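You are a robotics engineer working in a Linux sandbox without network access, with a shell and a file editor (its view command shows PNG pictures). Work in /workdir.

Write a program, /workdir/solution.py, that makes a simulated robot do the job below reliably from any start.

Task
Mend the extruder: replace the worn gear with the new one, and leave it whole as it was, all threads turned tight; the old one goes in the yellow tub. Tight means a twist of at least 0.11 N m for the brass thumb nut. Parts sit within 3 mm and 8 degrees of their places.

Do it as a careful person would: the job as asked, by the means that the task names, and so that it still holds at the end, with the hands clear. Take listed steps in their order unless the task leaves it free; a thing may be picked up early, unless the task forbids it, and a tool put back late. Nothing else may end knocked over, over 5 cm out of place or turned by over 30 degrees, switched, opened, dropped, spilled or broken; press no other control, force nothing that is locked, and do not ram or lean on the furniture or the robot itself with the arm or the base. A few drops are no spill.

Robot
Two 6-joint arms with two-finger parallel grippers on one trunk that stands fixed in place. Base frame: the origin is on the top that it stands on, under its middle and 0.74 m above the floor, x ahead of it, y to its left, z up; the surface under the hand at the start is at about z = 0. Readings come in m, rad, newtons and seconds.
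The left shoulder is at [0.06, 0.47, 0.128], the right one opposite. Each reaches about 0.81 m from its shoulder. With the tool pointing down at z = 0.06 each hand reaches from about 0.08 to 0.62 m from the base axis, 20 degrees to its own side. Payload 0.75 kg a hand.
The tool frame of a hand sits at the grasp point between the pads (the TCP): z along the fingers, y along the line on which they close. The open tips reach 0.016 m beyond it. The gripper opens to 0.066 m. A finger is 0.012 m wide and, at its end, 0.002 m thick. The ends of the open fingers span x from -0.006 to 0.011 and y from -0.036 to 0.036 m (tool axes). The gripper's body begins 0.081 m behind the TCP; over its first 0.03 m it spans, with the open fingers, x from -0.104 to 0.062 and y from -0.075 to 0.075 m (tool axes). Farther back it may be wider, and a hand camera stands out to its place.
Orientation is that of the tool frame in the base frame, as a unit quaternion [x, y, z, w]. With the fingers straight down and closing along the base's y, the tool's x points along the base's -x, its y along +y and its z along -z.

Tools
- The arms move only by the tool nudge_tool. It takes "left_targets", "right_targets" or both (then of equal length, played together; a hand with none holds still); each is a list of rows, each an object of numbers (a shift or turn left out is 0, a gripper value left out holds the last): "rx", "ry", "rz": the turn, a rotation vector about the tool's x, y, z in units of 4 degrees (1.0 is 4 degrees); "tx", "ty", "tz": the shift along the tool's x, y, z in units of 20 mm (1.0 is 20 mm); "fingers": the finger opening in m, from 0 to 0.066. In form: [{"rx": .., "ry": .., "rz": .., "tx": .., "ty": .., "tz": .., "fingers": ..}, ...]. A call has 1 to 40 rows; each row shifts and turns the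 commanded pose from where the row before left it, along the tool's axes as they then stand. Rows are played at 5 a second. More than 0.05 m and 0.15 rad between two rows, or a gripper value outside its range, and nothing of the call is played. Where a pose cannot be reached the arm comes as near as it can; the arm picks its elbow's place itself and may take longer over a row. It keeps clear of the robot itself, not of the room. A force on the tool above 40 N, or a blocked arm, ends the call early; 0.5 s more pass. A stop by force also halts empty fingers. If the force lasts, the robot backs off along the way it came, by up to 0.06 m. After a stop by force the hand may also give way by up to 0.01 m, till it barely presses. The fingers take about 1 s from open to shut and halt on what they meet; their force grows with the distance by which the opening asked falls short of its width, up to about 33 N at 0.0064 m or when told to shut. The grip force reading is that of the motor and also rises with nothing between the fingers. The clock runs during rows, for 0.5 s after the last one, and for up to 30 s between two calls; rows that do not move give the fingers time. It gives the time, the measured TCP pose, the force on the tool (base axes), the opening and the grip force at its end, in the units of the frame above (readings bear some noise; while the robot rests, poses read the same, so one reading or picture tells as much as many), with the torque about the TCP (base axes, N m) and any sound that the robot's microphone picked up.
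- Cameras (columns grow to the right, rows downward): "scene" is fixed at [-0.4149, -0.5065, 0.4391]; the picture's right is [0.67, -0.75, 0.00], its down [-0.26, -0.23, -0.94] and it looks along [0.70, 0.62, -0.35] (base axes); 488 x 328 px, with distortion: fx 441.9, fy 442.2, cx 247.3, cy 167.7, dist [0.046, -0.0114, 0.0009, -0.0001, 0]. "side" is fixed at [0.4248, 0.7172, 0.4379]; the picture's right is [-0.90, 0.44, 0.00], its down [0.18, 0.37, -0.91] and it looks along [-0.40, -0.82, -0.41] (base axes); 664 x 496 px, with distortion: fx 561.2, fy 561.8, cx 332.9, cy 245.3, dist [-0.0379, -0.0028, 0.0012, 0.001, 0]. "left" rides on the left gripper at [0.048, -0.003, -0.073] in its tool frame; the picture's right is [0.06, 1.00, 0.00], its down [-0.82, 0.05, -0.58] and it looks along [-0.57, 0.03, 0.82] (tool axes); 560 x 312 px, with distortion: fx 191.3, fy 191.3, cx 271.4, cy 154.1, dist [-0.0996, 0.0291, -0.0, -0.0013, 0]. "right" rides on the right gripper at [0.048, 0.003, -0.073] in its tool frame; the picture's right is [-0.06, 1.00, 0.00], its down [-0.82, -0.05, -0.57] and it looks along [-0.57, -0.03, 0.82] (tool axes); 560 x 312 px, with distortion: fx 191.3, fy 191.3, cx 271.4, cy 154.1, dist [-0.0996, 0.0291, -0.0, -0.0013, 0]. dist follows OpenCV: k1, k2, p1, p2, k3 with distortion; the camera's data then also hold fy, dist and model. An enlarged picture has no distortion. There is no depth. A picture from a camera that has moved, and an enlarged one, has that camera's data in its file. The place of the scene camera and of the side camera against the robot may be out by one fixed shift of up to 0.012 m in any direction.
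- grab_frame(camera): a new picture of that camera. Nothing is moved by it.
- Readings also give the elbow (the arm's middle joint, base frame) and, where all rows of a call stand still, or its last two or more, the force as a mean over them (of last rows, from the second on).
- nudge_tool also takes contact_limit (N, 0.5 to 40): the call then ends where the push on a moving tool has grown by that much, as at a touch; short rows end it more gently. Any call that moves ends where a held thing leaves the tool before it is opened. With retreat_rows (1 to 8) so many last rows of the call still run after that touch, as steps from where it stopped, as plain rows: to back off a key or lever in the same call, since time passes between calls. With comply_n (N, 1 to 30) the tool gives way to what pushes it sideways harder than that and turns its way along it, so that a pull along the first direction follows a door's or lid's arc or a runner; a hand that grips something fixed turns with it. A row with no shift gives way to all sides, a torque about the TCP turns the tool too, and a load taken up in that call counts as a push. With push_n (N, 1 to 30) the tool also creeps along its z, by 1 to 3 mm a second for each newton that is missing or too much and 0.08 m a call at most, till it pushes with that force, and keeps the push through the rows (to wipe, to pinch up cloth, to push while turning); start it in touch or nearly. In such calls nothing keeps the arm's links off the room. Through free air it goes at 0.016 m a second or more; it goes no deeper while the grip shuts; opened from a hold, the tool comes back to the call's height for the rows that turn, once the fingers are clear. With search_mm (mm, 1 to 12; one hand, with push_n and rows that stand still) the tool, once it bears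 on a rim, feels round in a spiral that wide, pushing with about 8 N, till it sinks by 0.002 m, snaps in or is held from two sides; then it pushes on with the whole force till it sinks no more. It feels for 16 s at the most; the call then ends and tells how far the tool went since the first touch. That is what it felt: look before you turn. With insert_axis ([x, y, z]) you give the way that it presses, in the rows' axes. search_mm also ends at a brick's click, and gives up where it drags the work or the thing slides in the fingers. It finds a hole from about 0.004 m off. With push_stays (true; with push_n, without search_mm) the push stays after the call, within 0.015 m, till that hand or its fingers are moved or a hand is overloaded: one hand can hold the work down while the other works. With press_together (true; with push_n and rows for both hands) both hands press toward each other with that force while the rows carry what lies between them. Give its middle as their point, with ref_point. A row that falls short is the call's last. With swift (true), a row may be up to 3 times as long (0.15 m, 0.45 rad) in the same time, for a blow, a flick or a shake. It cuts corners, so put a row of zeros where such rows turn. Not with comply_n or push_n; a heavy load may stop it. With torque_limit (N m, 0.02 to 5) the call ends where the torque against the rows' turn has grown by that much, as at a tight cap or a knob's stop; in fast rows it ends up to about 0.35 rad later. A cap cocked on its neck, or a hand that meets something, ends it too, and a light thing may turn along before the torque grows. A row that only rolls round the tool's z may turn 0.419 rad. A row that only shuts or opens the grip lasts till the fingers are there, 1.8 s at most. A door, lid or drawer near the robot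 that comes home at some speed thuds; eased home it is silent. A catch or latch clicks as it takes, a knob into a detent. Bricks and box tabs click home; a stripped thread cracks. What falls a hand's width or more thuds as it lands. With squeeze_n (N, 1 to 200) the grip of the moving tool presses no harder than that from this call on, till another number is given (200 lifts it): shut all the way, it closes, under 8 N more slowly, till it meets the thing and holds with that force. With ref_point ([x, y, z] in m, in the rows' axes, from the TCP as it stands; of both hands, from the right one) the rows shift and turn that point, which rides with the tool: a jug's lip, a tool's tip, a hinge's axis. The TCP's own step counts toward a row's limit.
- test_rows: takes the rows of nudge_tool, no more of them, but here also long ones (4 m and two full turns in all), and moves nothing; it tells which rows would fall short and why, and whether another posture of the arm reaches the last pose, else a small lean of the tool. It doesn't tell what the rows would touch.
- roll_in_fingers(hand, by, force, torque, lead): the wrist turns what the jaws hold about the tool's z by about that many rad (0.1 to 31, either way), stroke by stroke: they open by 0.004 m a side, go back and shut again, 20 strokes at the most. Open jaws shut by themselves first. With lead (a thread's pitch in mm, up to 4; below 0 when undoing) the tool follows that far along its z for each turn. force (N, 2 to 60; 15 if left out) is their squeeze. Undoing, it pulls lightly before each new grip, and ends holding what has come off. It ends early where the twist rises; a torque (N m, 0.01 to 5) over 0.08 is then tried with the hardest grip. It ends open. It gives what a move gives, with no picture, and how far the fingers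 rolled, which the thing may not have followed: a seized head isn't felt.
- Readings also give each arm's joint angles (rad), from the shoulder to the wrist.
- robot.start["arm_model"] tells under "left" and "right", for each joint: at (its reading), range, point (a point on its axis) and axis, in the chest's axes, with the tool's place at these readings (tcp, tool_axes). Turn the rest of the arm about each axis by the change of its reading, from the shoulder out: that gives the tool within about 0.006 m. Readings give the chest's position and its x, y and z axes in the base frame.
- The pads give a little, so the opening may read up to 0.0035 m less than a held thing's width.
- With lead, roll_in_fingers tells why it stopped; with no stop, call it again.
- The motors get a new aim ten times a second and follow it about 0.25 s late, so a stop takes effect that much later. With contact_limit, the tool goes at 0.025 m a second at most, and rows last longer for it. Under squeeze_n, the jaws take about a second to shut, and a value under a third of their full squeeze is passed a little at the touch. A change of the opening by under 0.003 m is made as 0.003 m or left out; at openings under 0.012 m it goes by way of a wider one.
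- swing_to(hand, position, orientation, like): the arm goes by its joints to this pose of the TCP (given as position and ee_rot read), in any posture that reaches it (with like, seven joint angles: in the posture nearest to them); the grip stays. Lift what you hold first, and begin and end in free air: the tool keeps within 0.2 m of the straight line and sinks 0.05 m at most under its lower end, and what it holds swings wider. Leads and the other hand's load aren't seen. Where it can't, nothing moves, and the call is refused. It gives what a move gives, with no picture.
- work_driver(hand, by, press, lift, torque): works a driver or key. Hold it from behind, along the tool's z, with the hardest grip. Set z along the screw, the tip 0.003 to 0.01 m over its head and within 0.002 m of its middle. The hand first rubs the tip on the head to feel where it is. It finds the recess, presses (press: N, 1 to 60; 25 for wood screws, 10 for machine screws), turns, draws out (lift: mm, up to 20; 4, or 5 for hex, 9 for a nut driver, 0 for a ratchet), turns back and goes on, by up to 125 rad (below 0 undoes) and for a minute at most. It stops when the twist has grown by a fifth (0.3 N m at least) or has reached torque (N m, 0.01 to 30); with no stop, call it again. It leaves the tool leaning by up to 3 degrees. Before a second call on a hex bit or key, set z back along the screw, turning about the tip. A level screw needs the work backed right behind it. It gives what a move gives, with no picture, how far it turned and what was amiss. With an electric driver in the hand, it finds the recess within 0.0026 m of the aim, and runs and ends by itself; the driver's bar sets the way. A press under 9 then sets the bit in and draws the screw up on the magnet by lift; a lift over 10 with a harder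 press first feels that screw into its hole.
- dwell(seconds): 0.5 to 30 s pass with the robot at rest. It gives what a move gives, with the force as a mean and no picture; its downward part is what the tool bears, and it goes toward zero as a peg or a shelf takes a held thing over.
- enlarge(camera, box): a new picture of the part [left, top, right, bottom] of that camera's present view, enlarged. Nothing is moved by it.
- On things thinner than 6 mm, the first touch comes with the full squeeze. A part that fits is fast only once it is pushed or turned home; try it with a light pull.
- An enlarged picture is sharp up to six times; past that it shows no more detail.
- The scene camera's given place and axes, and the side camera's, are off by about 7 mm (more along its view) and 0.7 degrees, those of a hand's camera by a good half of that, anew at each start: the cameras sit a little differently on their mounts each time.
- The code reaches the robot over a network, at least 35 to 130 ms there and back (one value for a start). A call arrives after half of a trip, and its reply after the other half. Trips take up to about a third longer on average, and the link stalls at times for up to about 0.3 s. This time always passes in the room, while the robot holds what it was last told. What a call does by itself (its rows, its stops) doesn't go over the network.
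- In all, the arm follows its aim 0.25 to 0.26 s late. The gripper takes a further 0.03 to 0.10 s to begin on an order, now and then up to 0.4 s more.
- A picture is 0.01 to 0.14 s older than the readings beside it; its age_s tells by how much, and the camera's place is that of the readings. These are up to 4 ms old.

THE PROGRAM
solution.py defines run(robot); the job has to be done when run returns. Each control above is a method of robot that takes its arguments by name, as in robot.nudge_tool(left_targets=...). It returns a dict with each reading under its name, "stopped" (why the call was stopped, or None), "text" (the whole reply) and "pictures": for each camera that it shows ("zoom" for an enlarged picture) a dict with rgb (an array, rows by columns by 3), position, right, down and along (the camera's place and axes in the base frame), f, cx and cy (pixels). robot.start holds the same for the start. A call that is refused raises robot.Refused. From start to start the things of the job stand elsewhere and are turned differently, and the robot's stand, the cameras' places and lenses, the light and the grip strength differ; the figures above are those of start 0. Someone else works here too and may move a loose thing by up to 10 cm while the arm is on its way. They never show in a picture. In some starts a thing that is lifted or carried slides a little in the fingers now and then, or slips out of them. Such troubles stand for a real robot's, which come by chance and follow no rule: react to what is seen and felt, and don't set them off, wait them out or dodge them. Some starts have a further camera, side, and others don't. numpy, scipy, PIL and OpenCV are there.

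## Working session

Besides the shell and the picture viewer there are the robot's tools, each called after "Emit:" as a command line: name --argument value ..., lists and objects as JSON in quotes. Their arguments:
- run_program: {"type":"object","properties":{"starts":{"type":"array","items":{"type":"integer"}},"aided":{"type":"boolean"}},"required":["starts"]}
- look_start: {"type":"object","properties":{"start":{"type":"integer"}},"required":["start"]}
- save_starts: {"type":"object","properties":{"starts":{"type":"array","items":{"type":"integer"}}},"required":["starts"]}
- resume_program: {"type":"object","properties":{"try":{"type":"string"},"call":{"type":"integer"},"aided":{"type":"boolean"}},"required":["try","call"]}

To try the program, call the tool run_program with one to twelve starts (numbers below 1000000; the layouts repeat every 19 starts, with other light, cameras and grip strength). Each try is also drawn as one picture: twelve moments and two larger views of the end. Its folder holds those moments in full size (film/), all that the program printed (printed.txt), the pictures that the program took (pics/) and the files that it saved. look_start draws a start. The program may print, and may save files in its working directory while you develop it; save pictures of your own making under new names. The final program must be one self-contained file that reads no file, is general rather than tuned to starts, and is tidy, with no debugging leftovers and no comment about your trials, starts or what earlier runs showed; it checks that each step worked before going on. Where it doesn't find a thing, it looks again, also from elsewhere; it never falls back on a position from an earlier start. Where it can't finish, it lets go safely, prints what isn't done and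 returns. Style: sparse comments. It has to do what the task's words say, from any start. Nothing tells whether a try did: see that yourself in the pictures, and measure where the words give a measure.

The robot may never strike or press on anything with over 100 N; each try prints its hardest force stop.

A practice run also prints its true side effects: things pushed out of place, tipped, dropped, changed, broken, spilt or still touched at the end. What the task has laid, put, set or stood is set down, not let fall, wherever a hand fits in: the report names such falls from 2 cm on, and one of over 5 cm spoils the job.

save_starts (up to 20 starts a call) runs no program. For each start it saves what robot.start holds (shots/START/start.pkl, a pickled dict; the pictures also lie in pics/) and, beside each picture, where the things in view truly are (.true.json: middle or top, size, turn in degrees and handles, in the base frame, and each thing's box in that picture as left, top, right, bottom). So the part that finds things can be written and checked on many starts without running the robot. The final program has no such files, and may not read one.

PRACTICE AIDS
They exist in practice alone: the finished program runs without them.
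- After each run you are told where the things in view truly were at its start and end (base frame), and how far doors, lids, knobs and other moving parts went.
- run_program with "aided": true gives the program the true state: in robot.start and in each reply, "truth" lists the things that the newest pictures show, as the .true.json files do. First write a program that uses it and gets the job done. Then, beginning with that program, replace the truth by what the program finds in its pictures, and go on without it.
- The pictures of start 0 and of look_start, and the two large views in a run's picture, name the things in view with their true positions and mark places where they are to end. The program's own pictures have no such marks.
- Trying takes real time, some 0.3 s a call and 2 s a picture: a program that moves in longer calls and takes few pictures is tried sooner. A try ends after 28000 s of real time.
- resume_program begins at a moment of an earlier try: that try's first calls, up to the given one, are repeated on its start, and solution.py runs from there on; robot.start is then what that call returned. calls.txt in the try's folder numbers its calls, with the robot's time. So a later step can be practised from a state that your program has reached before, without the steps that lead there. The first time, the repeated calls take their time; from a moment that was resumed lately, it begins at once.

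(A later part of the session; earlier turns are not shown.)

```bash
cd /workdir && wc -l src/*.py dev/*.py && cat src/a_geom.py src/b_vision.py
```

```text
    69 src/a_geom.py
   249 src/b_vision.py
   109 src/c_models.py
   263 src/d_arm.py
    59 src/e_table.py
   409 src/f_job.py
    14 dev/an1.py
    19 dev/an2.py
    13 dev/an3.py
    31 dev/ba.py
    39 dev/base0.py
    62 dev/bundle_all.py
    21 dev/c1.py
    30 dev/f1.py
    12 dev/f2.py
    26 dev/f3.py
    18 dev/f4.py
    10 dev/f5.py
    22 dev/kin0.py
    15 dev/mont.py
     6 dev/o1.py
     7 dev/o2.py
    36 dev/rec.py
    22 dev/t1.py
    16 dev/t2.py
     6 dev/t3.py
    16 dev/t4.py
    69 dev/util.py
    98 dev/vis0.py
    32 dev/x1.py
    51 dev/x2.py
    36 dev/x3.py
    48 dev/x4.py
    52 dev/x5.py
    25 dev/x6.py
    13 dev/x7.py
    31 dev/xb.py
  2054 total
"""Replaces the extruder's worn gear. Lengths are in mm, poses are 4 x 4 matrices."""
import cv2
import numpy as np
from scipy.spatial.transform import Rotation

UP = np.array([0.0, 0.0, 1.0])


class Trouble(Exception):
    """A step could not be done."""


# ---------------------------------------------------------------- geometry

def pose(rot=np.eye(3), at=(0, 0, 0)):
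    t = np.eye(4)
    t[:3, :3], t[:3, 3] = rot, at
    return t


def shift(x=0.0, y=0.0, z=0.0):
    return pose(at=(x, y, z))


def turn(degrees, axis=UP):
    return pose(Rotation.from_rotvec(np.radians(degrees) * np.asarray(axis, float)).as_matrix())


def inv(t):
    return pose(t[:3, :3].T, -t[:3, :3].T @ t[:3, 3])


def apply(t, points):
    return np.asarray(points, float) @ t[:3, :3].T + t[:3, 3]


def from_vec(v):
    return pose(cv2.Rodrigues(np.array(v[3:], float))[0], v[:3])


def to_vec(t):
    return np.r_[t[:3, 3], Rotation.from_matrix(t[:3, :3]).as_rotvec()]


def unit(v):
    v = np.asarray(v, float)
    return v / (np.linalg.norm(v, axis=-1, keepdims=True) + 1e-12)


def wrap(degrees, period=360.0):
    return (degrees + period / 2) % period - period / 2


def yaw_of(t):
    return np.degrees(np.arctan2(-t[0, 1], t[1, 1]))


def tilt_of(t):
    return np.degrees(np.arccos(np.clip(t[2, 2], -1, 1)))


FLIP = turn(180, (0, 1, 0))


def downward(at, yaw):
    """The tool pointing down, its camera looking towards the heading yaw."""
    return shift(*at) @ turn(yaw) @ FLIP


# ---------------------------------------------------------------- edge fitting

# Colour weights under which the inner side of an edge is the brighter one.
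GREEN, BLUE, RED, BRASS = (-1, 1, 0), (-1.5, 0, 1.5), (1.2, -1.2, 0), (0.55, 0, -1)
DARK, LIGHT, EITHER = (-0.25, -0.25, -0.25), (0.25, 0.25, 0.25), (0, 0, 0)
NEAR, FAR, GRAZING = 1, -1, 2


class View:
    """One picture and its lens."""

    def __init__(self, picture):
        self.rgb = picture["rgb"]
        self.smooth = cv2.GaussianBlur(self.rgb.astype(np.float32), (0, 0), 0.7)
        self.f = picture["f"]
        self.centre = np.array([picture["cx"], picture["cy"]])
        self.dist = picture.get("dist")
        axes = np.array([picture["right"], picture["down"], picture["along"]]).T
        self.pose = pose(Rotation.from_matrix(axes).as_matrix(), 1000 * np.array(picture["position"]))

    def project(self, points):
        x = points[..., :2] / np.maximum(points[..., 2:], 1e-3)
        if self.dist is not None:
            k1, k2, p1, p2 = self.dist[:4]
            a, b = x[..., :1], x[..., 1:]
            r2 = np.minimum(a * a + b * b, 4)
            x = x * (1 + k1 * r2 + k2 * r2 * r2) + np.concatenate(
                [2 * p1 * a * b + p2 * (r2 + 2 * a * a), p1 * (r2 + 2 * b * b) + 2 * p2 * a * b], -1)
        return np.clip(x * self.f + self.centre, -2e4, 2e4)

    def inside(self, pixels, margin=3):
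        size = np.array(self.rgb.shape[1::-1])
        return ((pixels >= margin) & (pixels < size - 1 - margin)).all(-1)

    def sample(self, pixels):
        m = pixels.astype(np.float32)
        return cv2.remap(self.smooth, m[..., 0], m[..., 1], cv2.INTER_LINEAR, borderMode=cv2.BORDER_REPLICATE)


def edge(points, outward, tangents, colour, facing=0):
    """Rows of point, tangent, outward direction, colour weights and facing.

    With a facing, a point counts only while its outward side is turned that way to the camera."""
    n = len(points)
    return np.c_[points, np.broadcast_to(tangents, (n, 3)), np.broadcast_to(outward, (n, 3)),
                 np.broadcast_to(colour, (n, 3)), np.full(n, facing)]


def line(a, b, outward, colour, count, facing=0):
    a, b = np.array(a, float), np.array(b, float)
    return edge(a + np.outer((np.arange(count) + 0.5) / count, b - a), outward, unit(b - a), colour, facing)


def rectangle(centre, half, colour, counts, cut=0.0, facing=0):
    (x, y, z), (w, h) = centre, half
    sides = []
    for s in (1, -1):
        sides.append(line((x - w + cut, y + s * h, z), (x + w - cut, y + s * h, z), (0, s, 0), colour, counts[0], facing))
        sides.append(line((x + s * w, y - h + cut, z), (x + s * w, y + h - cut, z), (s, 0, 0), colour, counts[1], facing))
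    return np.vstack(sides)


def ring(centre, radius, colour, count, facing=0):
    a = (np.arange(count) + 0.5) * 2 * np.pi / count
    out = np.c_[np.cos(a), np.sin(a), 0 * a]
    return edge(np.array(centre) + radius * out, out, np.cross(UP, out), colour, facing)


def block(centre, half, bottom, colour, counts, cut):
    """The outline of a block: its top edges, and its bottom edges where a side shows."""
    return np.vstack([rectangle(centre, half, colour, counts, cut, FAR),
                      rectangle((*centre[:2], bottom), half, colour, counts, cut, NEAR)])


def pillar(centre, radius, heights, colour):
    """The two sides of an upright cylinder's outline."""
    edges = np.vstack([ring((*centre, z), radius, colour, 16, GRAZING) for z in heights])
    edges[:, 3:6] = UP
    return edges


def negative(colour):
    return tuple(-c for c in colour)


def moved(edges, t):
    out = edges.copy()
    out[:, :3] = apply(t, edges[:, :3])
    out[:, 3:6], out[:, 6:9] = edges[:, 3:6] @ t[:3, :3].T, edges[:, 6:9] @ t[:3, :3].T
    return out


def behind(points, eye, boxes):
    """Which points the boxes (pose, low corner, high corner) hide from the eye."""
    hidden = np.zeros(len(points), bool)
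    for t, low, high in boxes:
        p = apply(inv(t), points)
        d = apply(inv(t), eye) - p
        d[np.abs(d) < 1e-9] = 1e-9
        a, b = (np.array(low) - p) / d, (np.array(high) - p) / d
        near, far = np.minimum(a, b).max(1), np.maximum(a, b).min(1)
        hidden |= (far > np.maximum(near, 0.003)) & (near < 1)
    return hidden


def faces(edges, towards):
    turned = (unit(towards[..., :2]) * edges[:, 6:8]).sum(-1)
    return np.where(edges[:, 12] == GRAZING, np.abs(turned) < 0.195, edges[:, 12] * turned >= 0)


def visible(view, t, edges, boxes=(), mask=None):
    points, eye = edges[:, :3], inv(t)[:3, 3]
    seen = apply(t, points)
    pixels = view.project(seen)
    ok = view.inside(pixels) & (seen[:, 2] > 5) & faces(edges, eye - points) & ~behind(points, eye, boxes)
    if mask is not None:
        u, v = pixels[ok].round().astype(int).T
        ok[ok] = mask[v, u] == 0
    return ok


def contrast(inner, outer, weights):
    step = inner - outer
    return np.where(weights.any(-1), (step * weights).sum(-1), 0.25 * np.abs(step).sum(-1))


def find_edges(view, t, edges, reach):
    """Searches across each edge point; gives the normals, the places found and their weights."""
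    points = edges[:, :3]
    pixels = view.project(apply(t, points))
    along = unit(view.project(apply(t, points + 0.1 * edges[:, 3:6])) - pixels)
    normal = along[:, ::-1] * (-1, 1)
    outward = view.project(apply(t, points + 0.1 * edges[:, 6:9])) - pixels
    normal *= np.where((normal * outward).sum(1) < 0, -1, 1)[:, None]
    steps = np.arange(-reach - 2, reach + 2.01, 0.5)
    across = pixels[:, None] + steps[None, :, None] * normal[:, None]
    colours = sum(view.sample(across + a * along[:, None]) for a in (-1.5, 0, 1.5)) / 3
    colours /= colours.max(2).mean(1)[:, None, None] + 20
    drop, steps = contrast(colours[:, :-4], colours[:, 4:], edges[:, None, 9:12]), steps[2:-2]
    peaks = np.where((drop[:, 1:-1] >= drop[:, :-2]) & (drop[:, 1:-1] >= drop[:, 2:]), drop[:, 1:-1], 0)
    i = 1 + (peaks * np.exp(-0.5 * (steps[1:-1] / reach) ** 2)).argmax(1)
    rows = np.arange(len(i))
    a, b, c = drop[rows, i - 1], drop[rows, i], drop[rows, i + 1]
    offset = steps[i] + 0.5 * np.clip(0.5 * (a - c) / np.minimum(a - 2 * b + c, -1e-6), -1, 1)
    strength = peaks[rows, i - 1]
    return normal, pixels + normal * offset[:, None], np.clip(strength / 0.12, 0, 1) * (strength > 0.03)


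def pixel_jacobian(view, t, points, normal):
    base = view.project(apply(t, points))
    slope = np.stack([((view.project(apply(t, points + 0.01 * e)) - base) * normal).sum(1) / 0.01
                      for e in np.eye(3)], 1)
    return base, np.c_[slope, np.cross(points, slope)]


class Fit:
    """Fits a model's pose in the camera to (view, edges, mask) sets that share that camera.

    The prior gives the spread of the guess, in mm and degrees about the model's origin;
    rough is how far a knurled outline departs from the model's."""

    def __init__(self, sets, guess, reaches, prior, boxes=(), rough=0.0, start=None):
        t = guess if start is None else start
        slack = rough * sets[0][0].f / guess[2, 3]
        stiffness = np.diag(1 / np.r_[prior[:3], np.radians(prior[3:])] ** 2)
        self.pose, self.share, self.count = guess, 0.0, 0
        for reach in reaches:
            found = []
            for view, edges, mask in sets:
                edges = edges[visible(view, t, edges, boxes, mask)]
                if len(edges):
                    found.append((view, edges, *find_edges(view, t, edges, reach + round(slack))))
            if not found:
                return
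            for step in range(4):
                scale = max(0.7, reach / 2 * 0.7 ** step) + 2 * slack
                matrix = stiffness * scale ** 2
                vector = -matrix @ to_vec(inv(guess) @ t)
                good = []
                for view, edges, normal, target, weight in found:
                    pixels, jacobian = pixel_jacobian(view, t, edges[:, :3], normal)
                    miss = ((target - pixels) * normal).sum(1)
                    w = weight / (1 + (miss / scale) ** 2) ** 2
                    matrix += jacobian.T @ (jacobian * w[:, None])
                    vector += jacobian.T @ (w * miss)
                    good.append((weight > 0) & (np.abs(miss) < 1.5 + slack))
                t = t @ from_vec(np.linalg.solve(matrix, vector))
        self.pose, self.found, self.good = t, found, np.concatenate(good)
        self.share, self.count = self.good.mean(), self.good.sum()


def grid_of(*axes):
    return np.stack(np.meshgrid(*axes, indexing="ij"), -1).reshape(-1, len(axes))


def spread(half, step):
    return np.arange(-half, half + step / 2, step)


def edge_scores(view, t, edges, shifts, gap, mask):
    """How well the edges lie on the picture under each of the shifts (model axes), from 0 to 1."""
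    scores = []
    for some in np.array_split(shifts, len(shifts) // 2000 + 1):
        points = edges[None, :, :3] + some[:, None]
        inner = view.project(apply(t, points - gap * edges[:, 6:9]))
        outer = view.project(apply(t, points + gap * edges[:, 6:9]))
        a, b = view.sample(inner), view.sample(outer)
        score = np.clip(4 * contrast(a, b, edges[:, 9:12]) / ((a.max(2) + b.max(2)) / 2 + 20), -0.4, 1)
        due = faces(edges, inv(t)[:3, 3] - points)
        seen = due & view.inside(inner) & view.inside(outer)
        if mask is not None:
            middle = ((inner + outer) / 2).astype(np.float32)
            seen &= cv2.remap(mask, middle[..., 0], middle[..., 1], cv2.INTER_NEAREST) == 0
        scores.append((score * seen).sum(1) / np.maximum(due.sum(1), 1))
    return np.concatenate(scores)


def search(view, guess, edges, radius, step, yaws, count=1):
    """The likeliest poses within the radius of the guess, as (score, pose), the best first."""
    edges = edges[::len(edges) // 160 + 1]
    apart = max(25, np.abs(edges[:, :2]).max())
    shifts = grid_of(spread(radius, step), spread(radius, step), [0])
    scores = np.array([edge_scores(view, inv(view.pose) @ guess, moved(edges, turn(yaw)), shifts, 0.75 * step, view.mask)
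                       for yaw in yaws])
    best, found = scores.max(0), []
    for _ in range(count):
        i = best.argmax()
        found.append((best[i], guess @ shift(*shifts[i]) @ turn(yaws[scores[:, i].argmax()])))
        best[np.linalg.norm(shifts - shifts[i], axis=1) < apart] = -1
    return found


def match(view, model, guess, doubt, hiding=()):
    """The model's pose in the picture, or None. The doubt is that of the guess: across, up, tilt and yaw.

    Hiding lists boxes, placed in the room, that stand before it."""
    across, up, tilt, yaw = doubt
    boxes = model.boxes + [(inv(guess) @ t, low, high) for t, low, high in hiding]
    outline = model.outline[~behind(model.outline[:, :3], (inv(guess) @ view.pose)[:3, 3], boxes)]
    if len(outline) < 10:
        return None
    step = np.clip(across / 8, 0.75, model.step)
    yaws = spread(min(yaw, model.period / 2), 4) if model.period and yaw >= 4 else [0]
    t = inv(view.pose) @ search(view, guess, outline, across, step, yaws)[0][1]
    prior = (across, across, up, tilt, tilt, yaw if model.period else 0.01)
    reach = np.clip((step + 0.3 * up + 0.01 * tilt * model.height) * view.f / t[2, 3], 5, 16)
    fit = Fit([(view, model.outline, view.mask)], t, np.round(np.geomspace(reach, 4, 4)), prior, boxes, model.rough)
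    fit = Fit([(view, model.edges, view.mask)], t, (4, 3, 3), prior, boxes, model.rough, fit.pose)
    return view.pose @ fit.pose if fit.share > 0.65 and fit.count > model.least else None
```

```bash
cd /workdir && cat src/c_models.py src/d_arm.py
```

```text
# ---------------------------------------------------------------- shapes

def finger_edges(width):
    edges = []
    for s in (1, -1):
        y = s * width / 2
        edges += [line((7.25, y, 16.1), (-0.75, y - 0.14 * s, 15.9), (0, -s, 0), DARK, 6),
                  line((8.7, y + 2.94 * s, 13.55), (14.35, y + 15.2 * s, -14.45), (1, 0, 1), DARK, 14),
                  line((-2.43, y + 0.1 * s, 13.55), (-18.4, y + 4.62 * s, -30.45), (0, -s, 0), DARK, 14)]
    return np.vstack(edges)


FINGER_PIECES = [
    [(8.6, -0.4, 16.5), (8.6, 2.4, 16.5), (-2, -0.6, 16.5), (20, 27, -40), (-31, 7.6, -66), (20, 30, -66)],
    [(20, 4, -30), (20, 70, -30), (30, 3, -43), (30, 70, -43), (20, 4, -66), (20, 70, -66)]]


def hull_mask(view, point_sets):
    mask = np.zeros(view.rgb.shape[:2], np.uint8)
    for points in point_sets:
        cv2.fillConvexPoly(mask, cv2.convexHull(view.project(points).round().astype(np.int32)), 1)
    return cv2.dilate(mask, np.ones((7, 7), np.uint8))


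def finger_outline(width):
    return [(np.array(piece) + (0, width / 2, 0)) * (1, s, 1) for piece in FINGER_PIECES for s in (1, -1)]


def joined(*edges):
    return np.vstack(edges)


def wall_line(half, z, colour, count):
    """A level line round an upright square block; the colour is that below it."""
    edges = rectangle((0, 0, z), (half, half), colour, (count, count), 6, NEAR)
    edges[:, 6:9] = 0.05 * edges[:, 6:9] + UP
    return edges


STUDS = [(15.5, 15.5), (-15.5, -15.5)]
HOLES = STUDS + [(15.5, -15.5), (-15.5, 15.5)]
STUD_TOP, SHAFT_TOP = 106.0, 66.0


class Model:
    """What a thing looks like. Its origin is in the middle of its underside.

    The outline serves for searching, in steps of at most `step`; it repeats every `period` degrees (0: round)."""

    def __init__(self, name, half, height, period, step, outline, details=(), boxes=(), rough=0.0, least=25):
        self.name, self.half, self.height, self.period, self.step = name, half, height, period, step
        self.outline, self.edges = outline, joined(outline, *details)
        self.boxes, self.rough, self.least = list(boxes), rough, least

    def corners(self, margin=0.0):
        side = self.half + margin
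        return grid_of((-side, side), (-side, side), (0, self.height))


SINK = Model("heat sink", 21, 12, 180, 1.25, joined(
    *[ring((*h, 10.9), 4.52, LIGHT, 12) for h in HOLES], *[ring((*h, 10.8), 2.43, DARK, 12) for h in HOLES],
    *[rectangle((0, 4.87 * i, 11.35), (21.05 if abs(i) < 2 else 10.06, 0.93), LIGHT, (5, 1), 0.75)
      for i in range(-4, 5)]), least=70)
FAN = Model("fan", 21, 10, 90, 4, joined(block((0, 0, 9.05), (20.91, 20.91), -0.3, DARK, (16, 16), 4),
                                         ring((0, 0, 8.9), 8.07, LIGHT, 24)),
            [ring((0, 0, 8.9), 2.29, BLUE, 12)], least=45)
GUARD = Model("guard", 21, 6, 180, 4, block((0, 0, 5.47), (20.85, 20.85), 0.15, GREEN, (16, 16), 4),
              [rectangle((0, 4.98 * i, 6), ((16.8, 15.8, 10.8, 8.8)[abs(i)], 1.41), negative(GREEN), (6, 1), 1)
               for i in range(-3, 4)], least=60)
NUT = Model("thumb nut", 10, 13, 0, 3, joined(ring((0, 0, 12.3), 9.6, BRASS, 96, FAR),
                                              ring((0, 0, 4.2), 9.6, BRASS, 96, NEAR)), rough=0.4, least=40)
WORN = Model("worn gear", 6, 16, 0, 3, joined(ring((0, 0, 15), 6.17, BLUE, 64, FAR),
                                              ring((0, 0, 5.7), 6.17, BLUE, 64, NEAR),
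                                              pillar((0, 0), 6.17, (7, 9, 11, 13), BLUE)))
NEW = Model("new gear", 6, 16, 0, 3, joined(ring((0, 0, 16), 5.7, BRASS, 96, FAR),
                                            ring((0, 0, 0.2), 6.05, BRASS, 48, NEAR),
                                            pillar((0, 0), 6.05, np.arange(1, 16, 2), BRASS)), rough=0.35, least=35)
TUB = Model("yellow tub", 60, 30, 90, 7, block((0, 0, 29), (60, 60), 2, BRASS, (16, 16), 12), rough=1.0, least=35)
DISH = Model("dish", 60, 12, 90, 7, rectangle((0, 0, 11), (60, 60), negative(BRASS), (16, 16), 12), rough=1.0, least=35)

CLAMPS = (26.42, -26.42)
STAND_OUTLINE = joined(rectangle((0, 0, 9.1), (65.38, 50.32), BLUE, (30, 24), 4, FAR),
                       *[block((x, 0, 28.6), (4.57, 13.87), 10, RED, (4, 12), 1.5) for x in CLAMPS])
STAND_DETAILS = joined(*[ring((x, 0, 31.1), 0.95, DARK, 6) for x in CLAMPS],
                       rectangle((0, 0, 48.8), (21.03, 21.03), negative(BLUE), (12, 12), 5, FAR),
                       wall_line(21.03, 41.3, DARK, 12))
POST_DETAILS = joined(*[ring((*s, 69.3), 5.4, EITHER, 16, FAR) for s in STUDS],
                      *[pillar(s, 5.4, (60, 63, 66, 69), EITHER) for s in STUDS])
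STUD_DETAILS = joined(*[pillar(s, 1.74, np.arange(74, 93, 2), EITHER) for s in STUDS])


def stand_model(mounted):
    """The stand with the motor and these (model, pose) pairs on it."""
    outline, details = [STAND_OUTLINE], [STAND_DETAILS, STUD_DETAILS]
    boxes = [(np.eye(4), (-20.3, -20.3, 10), (20.3, 20.3, 48.3))]
    boxes += [(shift(*s), (-1.1, -1.1, 70), (1.1, 1.1, STUD_TOP)) for s in STUDS]
    plates = [(model, t) for model, t in mounted if model.period]
    for model, t in plates[-1:] + [m for m in mounted if m[0] is NUT]:
        edges = moved(model.edges[::3 if model is NUT else 1], t)
        first = len(model.outline) if model in (FAN, GUARD) else 0
        outline.append(edges[:first])
        details.append(edges[first:])
        boxes.append((t, (-6.7, -6.7, 4.5), (6.7, 6.7, 12)) if model is NUT else
                     (t, (-20.3, -20.3, 70 - t[2, 3]), (20.3, 20.3, model.height - 1.4)))
    if not plates:
        details.append(POST_DETAILS)
    return Model("extruder", 66, 111, 180, 7, joined(*outline), details, boxes, least=60)


# ---------------------------------------------------------------- arms

JOINTS = [0, 1, 3, 4, 5, 6]
OPEN = 66.0


class Chain:
    """An arm's kinematics."""

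    def __init__(self, start, side):
        model = start["arm_model"][side]
        chest = pose(np.array(start["chest axes"]).T, 1000 * np.array(start["chest position"]))
        self.zero = np.array(model["at"])[JOINTS]
        self.limits = np.array(model["range"])[JOINTS] + (0.08, -0.08)
        self.points = apply(chest, 1000 * np.array(model["point"])[JOINTS])
        self.axes = unit(np.array(model["axis"])[JOINTS] @ chest[:3, :3].T)
        self.tool = chest @ pose(np.array(model["tool_axes"]).T, 1000 * np.array(model["tcp"]))
        self.tool[:3, :3] = Rotation.from_matrix(self.tool[:3, :3]).as_matrix()

    def forward(self, q):
        """The tool's pose and Jacobian."""
        t, axes, points = np.eye(4), [], []
        for point, axis, angle in zip(self.points, self.axes, q - self.zero):
            axes.append(t[:3, :3] @ axis)
            points.append(apply(t, point))
            rot = cv2.Rodrigues(axis * angle)[0]
            t = t @ pose(rot, point - rot @ point)
        t = t @ self.tool
        return t, np.vstack([np.cross(axes, t[:3, 3] - np.array(points)).T, np.transpose(axes)])

    def displace(self, by):
        self.points += by
        self.tool[:3, 3] += by

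    def solve(self, target, q):
        """The joint angles near q that give the pose, or None."""
        for _ in range(30):
            t, jacobian = self.forward(q)
            miss = np.r_[target[:3, 3] - t[:3, 3], cv2.Rodrigues(target[:3, :3] @ t[:3, :3].T)[0].ravel()]
            step = np.linalg.lstsq(jacobian, miss, rcond=None)[0]
            q = q + step * min(1, 0.4 / (np.abs(step).max() + 1e-12))
            if np.abs(step).max() < 1e-4:
                return q
        return None


class Arm:
    """One arm. Poses are true ones as far as known; `bias` is what the joint readings lack."""

    def __init__(self, robot, side):
        self.robot, self.side, self.sign = robot, side, 1 if side == "left" else -1
        self.nominal, self.chain = Chain(robot.start, side), Chain(robot.start, side)
        self.bias = np.zeros(6)
        self.doubt = np.diag([0.008, 0.012, 0.012, 0.04, 0.025, 0.04, 5, 100, 100, 1.0]) ** 2
        self.anchor = None
        self.load = self.held = None
        self.roll_sign = np.sign(self.chain.axes[5] @ self.chain.tool[:3, 2])
        self.sag = np.array([0, -18, -11, 0, 1.5, 0]) / 1000
        self.friction = np.array([5.5, 12, 10.5, 3.5, 2.5, 6]) / 1000
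        self.read(robot.start)
        self.lens = View(robot.start["pictures"][side])
        self.eye = inv(self.tool) @ self.lens.pose
        self.swing_joints(self.q)

    def read(self, reply):
        self.reply = reply
        value = lambda name: np.array(reply[f"{self.side}_{name}"])
        read = pose(Rotation.from_quat(value("ee_rot")).as_matrix(), 1000 * value("position"))
        q = self.nominal.solve(read, value("joint angles")[JOINTS])
        self.q = value("joint angles")[JOINTS] if q is None else q
        self.width, self.force = 1000 * float(value("width")), value("force")
        self.twist = value("wrist_torque") @ read[:3, 2]

    @property
    def tool(self):
        return self.chain.forward(self.q + self.bias)[0]

    @property
    def roll(self):
        return self.roll_sign * np.degrees(self.q[5])

    def distance_to(self, point):
        return np.linalg.norm(point[:2] - self.chain.points[0, :2])

    def heading_to(self, point):
        x, y = point[:2] - self.chain.points[0, :2]
        return np.degrees(np.arctan2(y, x))

    def works_at(self, t):
        """Whether the hand can work there, pointing down, from the table to the travelling height."""
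        return 170 < self.distance_to(t[:3, 3]) < 548

    def reaches(self, target):
        try:
            self.joints_for(target, self.q * (1, 1, 1, 1, 1, 0))
        except Trouble:
            return False
        return np.hypot(self.distance_to(target[:3, 3]), target[2, 3] + 72) < 598

    def load_boxes(self):
        if self.load is None:
            return []
        corners = self.load.model.corners(1.5)
        return [(self.tool @ self.held, corners.min(0) - UP, corners.max(0) + UP)]

    def joints_for(self, target, near=None):
        q = self.chain.solve(target, (self.q if near is None else near) + self.bias)
        if q is None or (q < self.chain.limits[:, 0]).any() or (q > self.chain.limits[:, 1]).any():
            raise Trouble(f"the {self.side} hand can't reach {target[:3, 3].round()}")
        return q - self.bias

    def swing_joints(self, q):
        self.command = q + self.sag
        self.aim = self.nominal.forward(self.command)[0]
        like = np.insert(q, 2, 0).tolist()
        self.read(self.robot.swing_to(hand=self.side, position=(self.aim[:3, 3] / 1000).tolist(), like=like,
                                      orientation=Rotation.from_matrix(self.aim[:3, :3]).as_quat().tolist()))

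    def rows(self, commands):
        """The rows that lead through these joint commands."""
        rows = []
        for self.command in commands:
            aim = self.nominal.forward(self.command)[0]
            step = to_vec(inv(self.aim) @ aim) / np.r_[[20] * 3, [np.radians(4)] * 3]
            rows.append(dict(zip(("tx", "ty", "tz", "rx", "ry", "rz"), step.tolist())))
            self.aim = aim
        return rows

    def roll_rows(self, degrees, step=23.5):
        count = int(abs(degrees) / step) + 1
        self.aim = self.aim @ turn(degrees)
        self.command = self.nominal.solve(self.aim, self.command + self.roll_sign * np.radians(degrees) * np.eye(6)[5])
        return [{"rz": degrees / 4 / count}] * count

    def rest_rows(self):
        """Takes the push off the joints, which would else creep on."""
        return self.rows([self.q + self.sag])

    def unwind(self):
        if abs(self.roll) > 100:
            self.send(self.rest_rows() + self.roll_rows(-self.roll))

    def send(self, rows, **options):
        """Plays the rows; tells whether all of them were played."""
        for first in range(0, len(rows), 40):
            self.read(self.robot.nudge_tool(**{f"{self.side}_targets": rows[first:first + 40]}, **options))
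            if self.reply["stopped"]:
                self.swing_joints(self.q)
                return False
        return True

    def play(self, commands, **options):
        return self.send(self.rows(commands), **options)

    def learn(self, heading, gain=0.6):
        """Updates how far the joints that have just moved trail their commands."""
        miss = np.clip(self.command - self.q - self.sag - heading * self.friction, -0.008, 0.008)
        self.sag = self.sag + gain * miss * np.abs(heading) * (0.3, 1, 1, 0.3, 0.7, 0.3)
        self.friction = np.clip(self.friction + gain * miss * heading * (0.7, 0.3, 0.3, 0.7, 0.5, 0.7), 0.001, 0.02)

    def move(self, *targets, step=25.0, free=True, **options):
        """Straight lines through the targets, with each joint's command led by its friction."""
        t, q, commands = self.tool, self.q, []
        for target in targets:
            twist = Rotation.from_matrix(target[:3, :3] @ t[:3, :3].T).as_rotvec()
            way = target[:3, 3] - t[:3, 3]
            count = int(max(np.linalg.norm(way) / step, np.linalg.norm(twist) / 0.1)) + 1
            path = [q]
            for share in np.arange(1, count + 1) / count:
                between = pose(cv2.Rodrigues(share * twist)[0] @ t[:3, :3], t[:3, 3] + share * way)
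                path.append(self.joints_for(between, path[-1]))
            for i in range(1, count + 1):
                trend = path[i] - path[max(i - 3, 0)] if step > 10 else path[-1] - path[0]
                heading = np.sign(trend) * (np.abs(trend) > 0.002)
                commands.append(path[i] + self.sag + heading * self.friction)
            t, q = target, path[-1]
        done = self.play(commands, **options)
        if done and free:
            self.learn(heading * (np.abs(trend) > 0.008))
        return done

    def settle(self, target, tolerance=0.5, tries=6):
        """Comes to the pose from above, again and again until it is met sideways."""
        goal = self.joints_for(target)
        heading = np.sign(goal - self.joints_for(shift(z=10) @ target, goal))
        heading[[0, 3, 5]] = 1
        back = heading * (2 * self.friction + (0.004, 0.011, 0.013, 0.008, 0.01, 0.008))
        for attempt in range(tries):
            command = goal + self.sag + heading * self.friction
            self.play([command - back, command - back, command - back / 2, command])
            self.learn(heading, 1 / (attempt + 1.6))
            miss = to_vec(inv(target) @ self.tool)
            if np.hypot(*miss[:2]) < tolerance and abs(miss[2]) < 3 * tolerance:
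                break
        return miss

    def descend(self, target):
        """Straight down to the pose, and on if the hand has stopped short of it."""
        self.move(target, step=4)
        for _ in range(2):
            short = self.tool[2, 3] - target[2, 3]
            if 0.7 < short < 3:
                self.play([self.command + self.joints_for(shift(z=-short) @ self.tool) - self.q])

    def fingers(self, width, **options):
        self.send(self.rest_rows() + [{"fingers": width / 1000}], **options)

    def picture(self, box=None):
        box = (0, 0, *self.lens.rgb.shape[1::-1]) if box is None else box
        view = View(self.robot.enlarge(camera=self.side, box=[int(b) for b in box])["pictures"]["zoom"])
        view.pose = self.tool @ self.eye
        view.mask = hull_mask(view, [apply(inv(self.eye), p) for p in finger_outline(self.width)])
        return view

    def look(self, points):
        """An enlarged picture that takes in the points."""
        size = np.array(self.lens.rgb.shape[1::-1])
        pixels = np.clip(self.lens.project(apply(inv(self.tool @ self.eye), points)), 0, size)
        half = size * np.clip(0.55 * (np.ptp(pixels, axis=0) / size).max(), 0.085, 0.5)
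        centre = np.clip((pixels.min(0) + pixels.max(0)) / 2, half, size - half)
        return self.picture(np.r_[centre - half, centre + half])

    def level(self, seen):
        """Refines the joints' bias from a sight of the stand, which is upright and on the table."""
        tool, jacobian = self.chain.forward(self.q + self.bias)
        middle = apply(seen, (0, 0, 60))
        here = np.r_[middle[:2], np.radians(yaw_of(seen))]
        if self.anchor is None or np.abs((here - self.anchor) / (12, 12, 0.06)).max() > 1:
            self.anchor, self.doubt[7:], self.doubt[:, 7:] = here, 0, 0
            self.doubt[7:, 7:] = np.diag([100, 100, 1.0]) ** 2
        self.doubt[7:, 7:] += np.diag([0.3, 0.3, 0.003]) ** 2
        slope = np.zeros((6, 10))
        slope[:3, :6] = jacobian[:3] + np.cross(jacobian[3:].T, middle - tool[:3, 3]).T
        slope[3:, :6], slope[2, 6], slope[[0, 1, 5], [7, 8, 9]] = jacobian[3:], 1, -1
        miss = np.r_[self.anchor[:2] - here[:2], 60 - middle[2], np.cross(seen[:3, 2], UP)[:2], self.anchor[2] - here[2]]
        noise = np.diag([1.5, 1.5, 1.3, 0.006, 0.006, 0.004]) ** 2
        gain = self.doubt @ slope.T @ np.linalg.inv(slope @ self.doubt @ slope.T + noise)
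        change = gain @ miss
        self.doubt = self.doubt - gain @ slope @ self.doubt
        self.bias, self.anchor = self.bias + change[:6], self.anchor + change[7:]
        self.chain.displace(change[6] * UP)
        return self.tool @ inv(tool) @ seen

    def rebase(self, by):
        """Shifts this arm's idea of the room, so that it agrees with the other's."""
        self.chain.displace(np.r_[by, 0])
        self.anchor[:2] += by
        return shift(*by)

    def calibrate(self):
        """Finds the camera's true place from the fingertips at two openings."""
        sets = []
        for width, box in ((26, (205, 85, 345, 163)), (OPEN, (165, 75, 385, 198))):
            self.fingers(width)
            sets.append((self.picture(box), finger_edges(self.width), None))
        guess = inv(self.eye)
        shifts = grid_of(*[spread(11, 1)] * 3)
        offset = shifts[edge_scores(sets[1][0], guess, sets[1][1], shifts, 1.0, None).argmax()]
        fit = Fit(sets, guess @ shift(*offset), (8, 5, 3, 3), (9, 9, 9, 0.4, 0.4, 0.4))
        self.eye = inv(fit.pose)
        return fit
```

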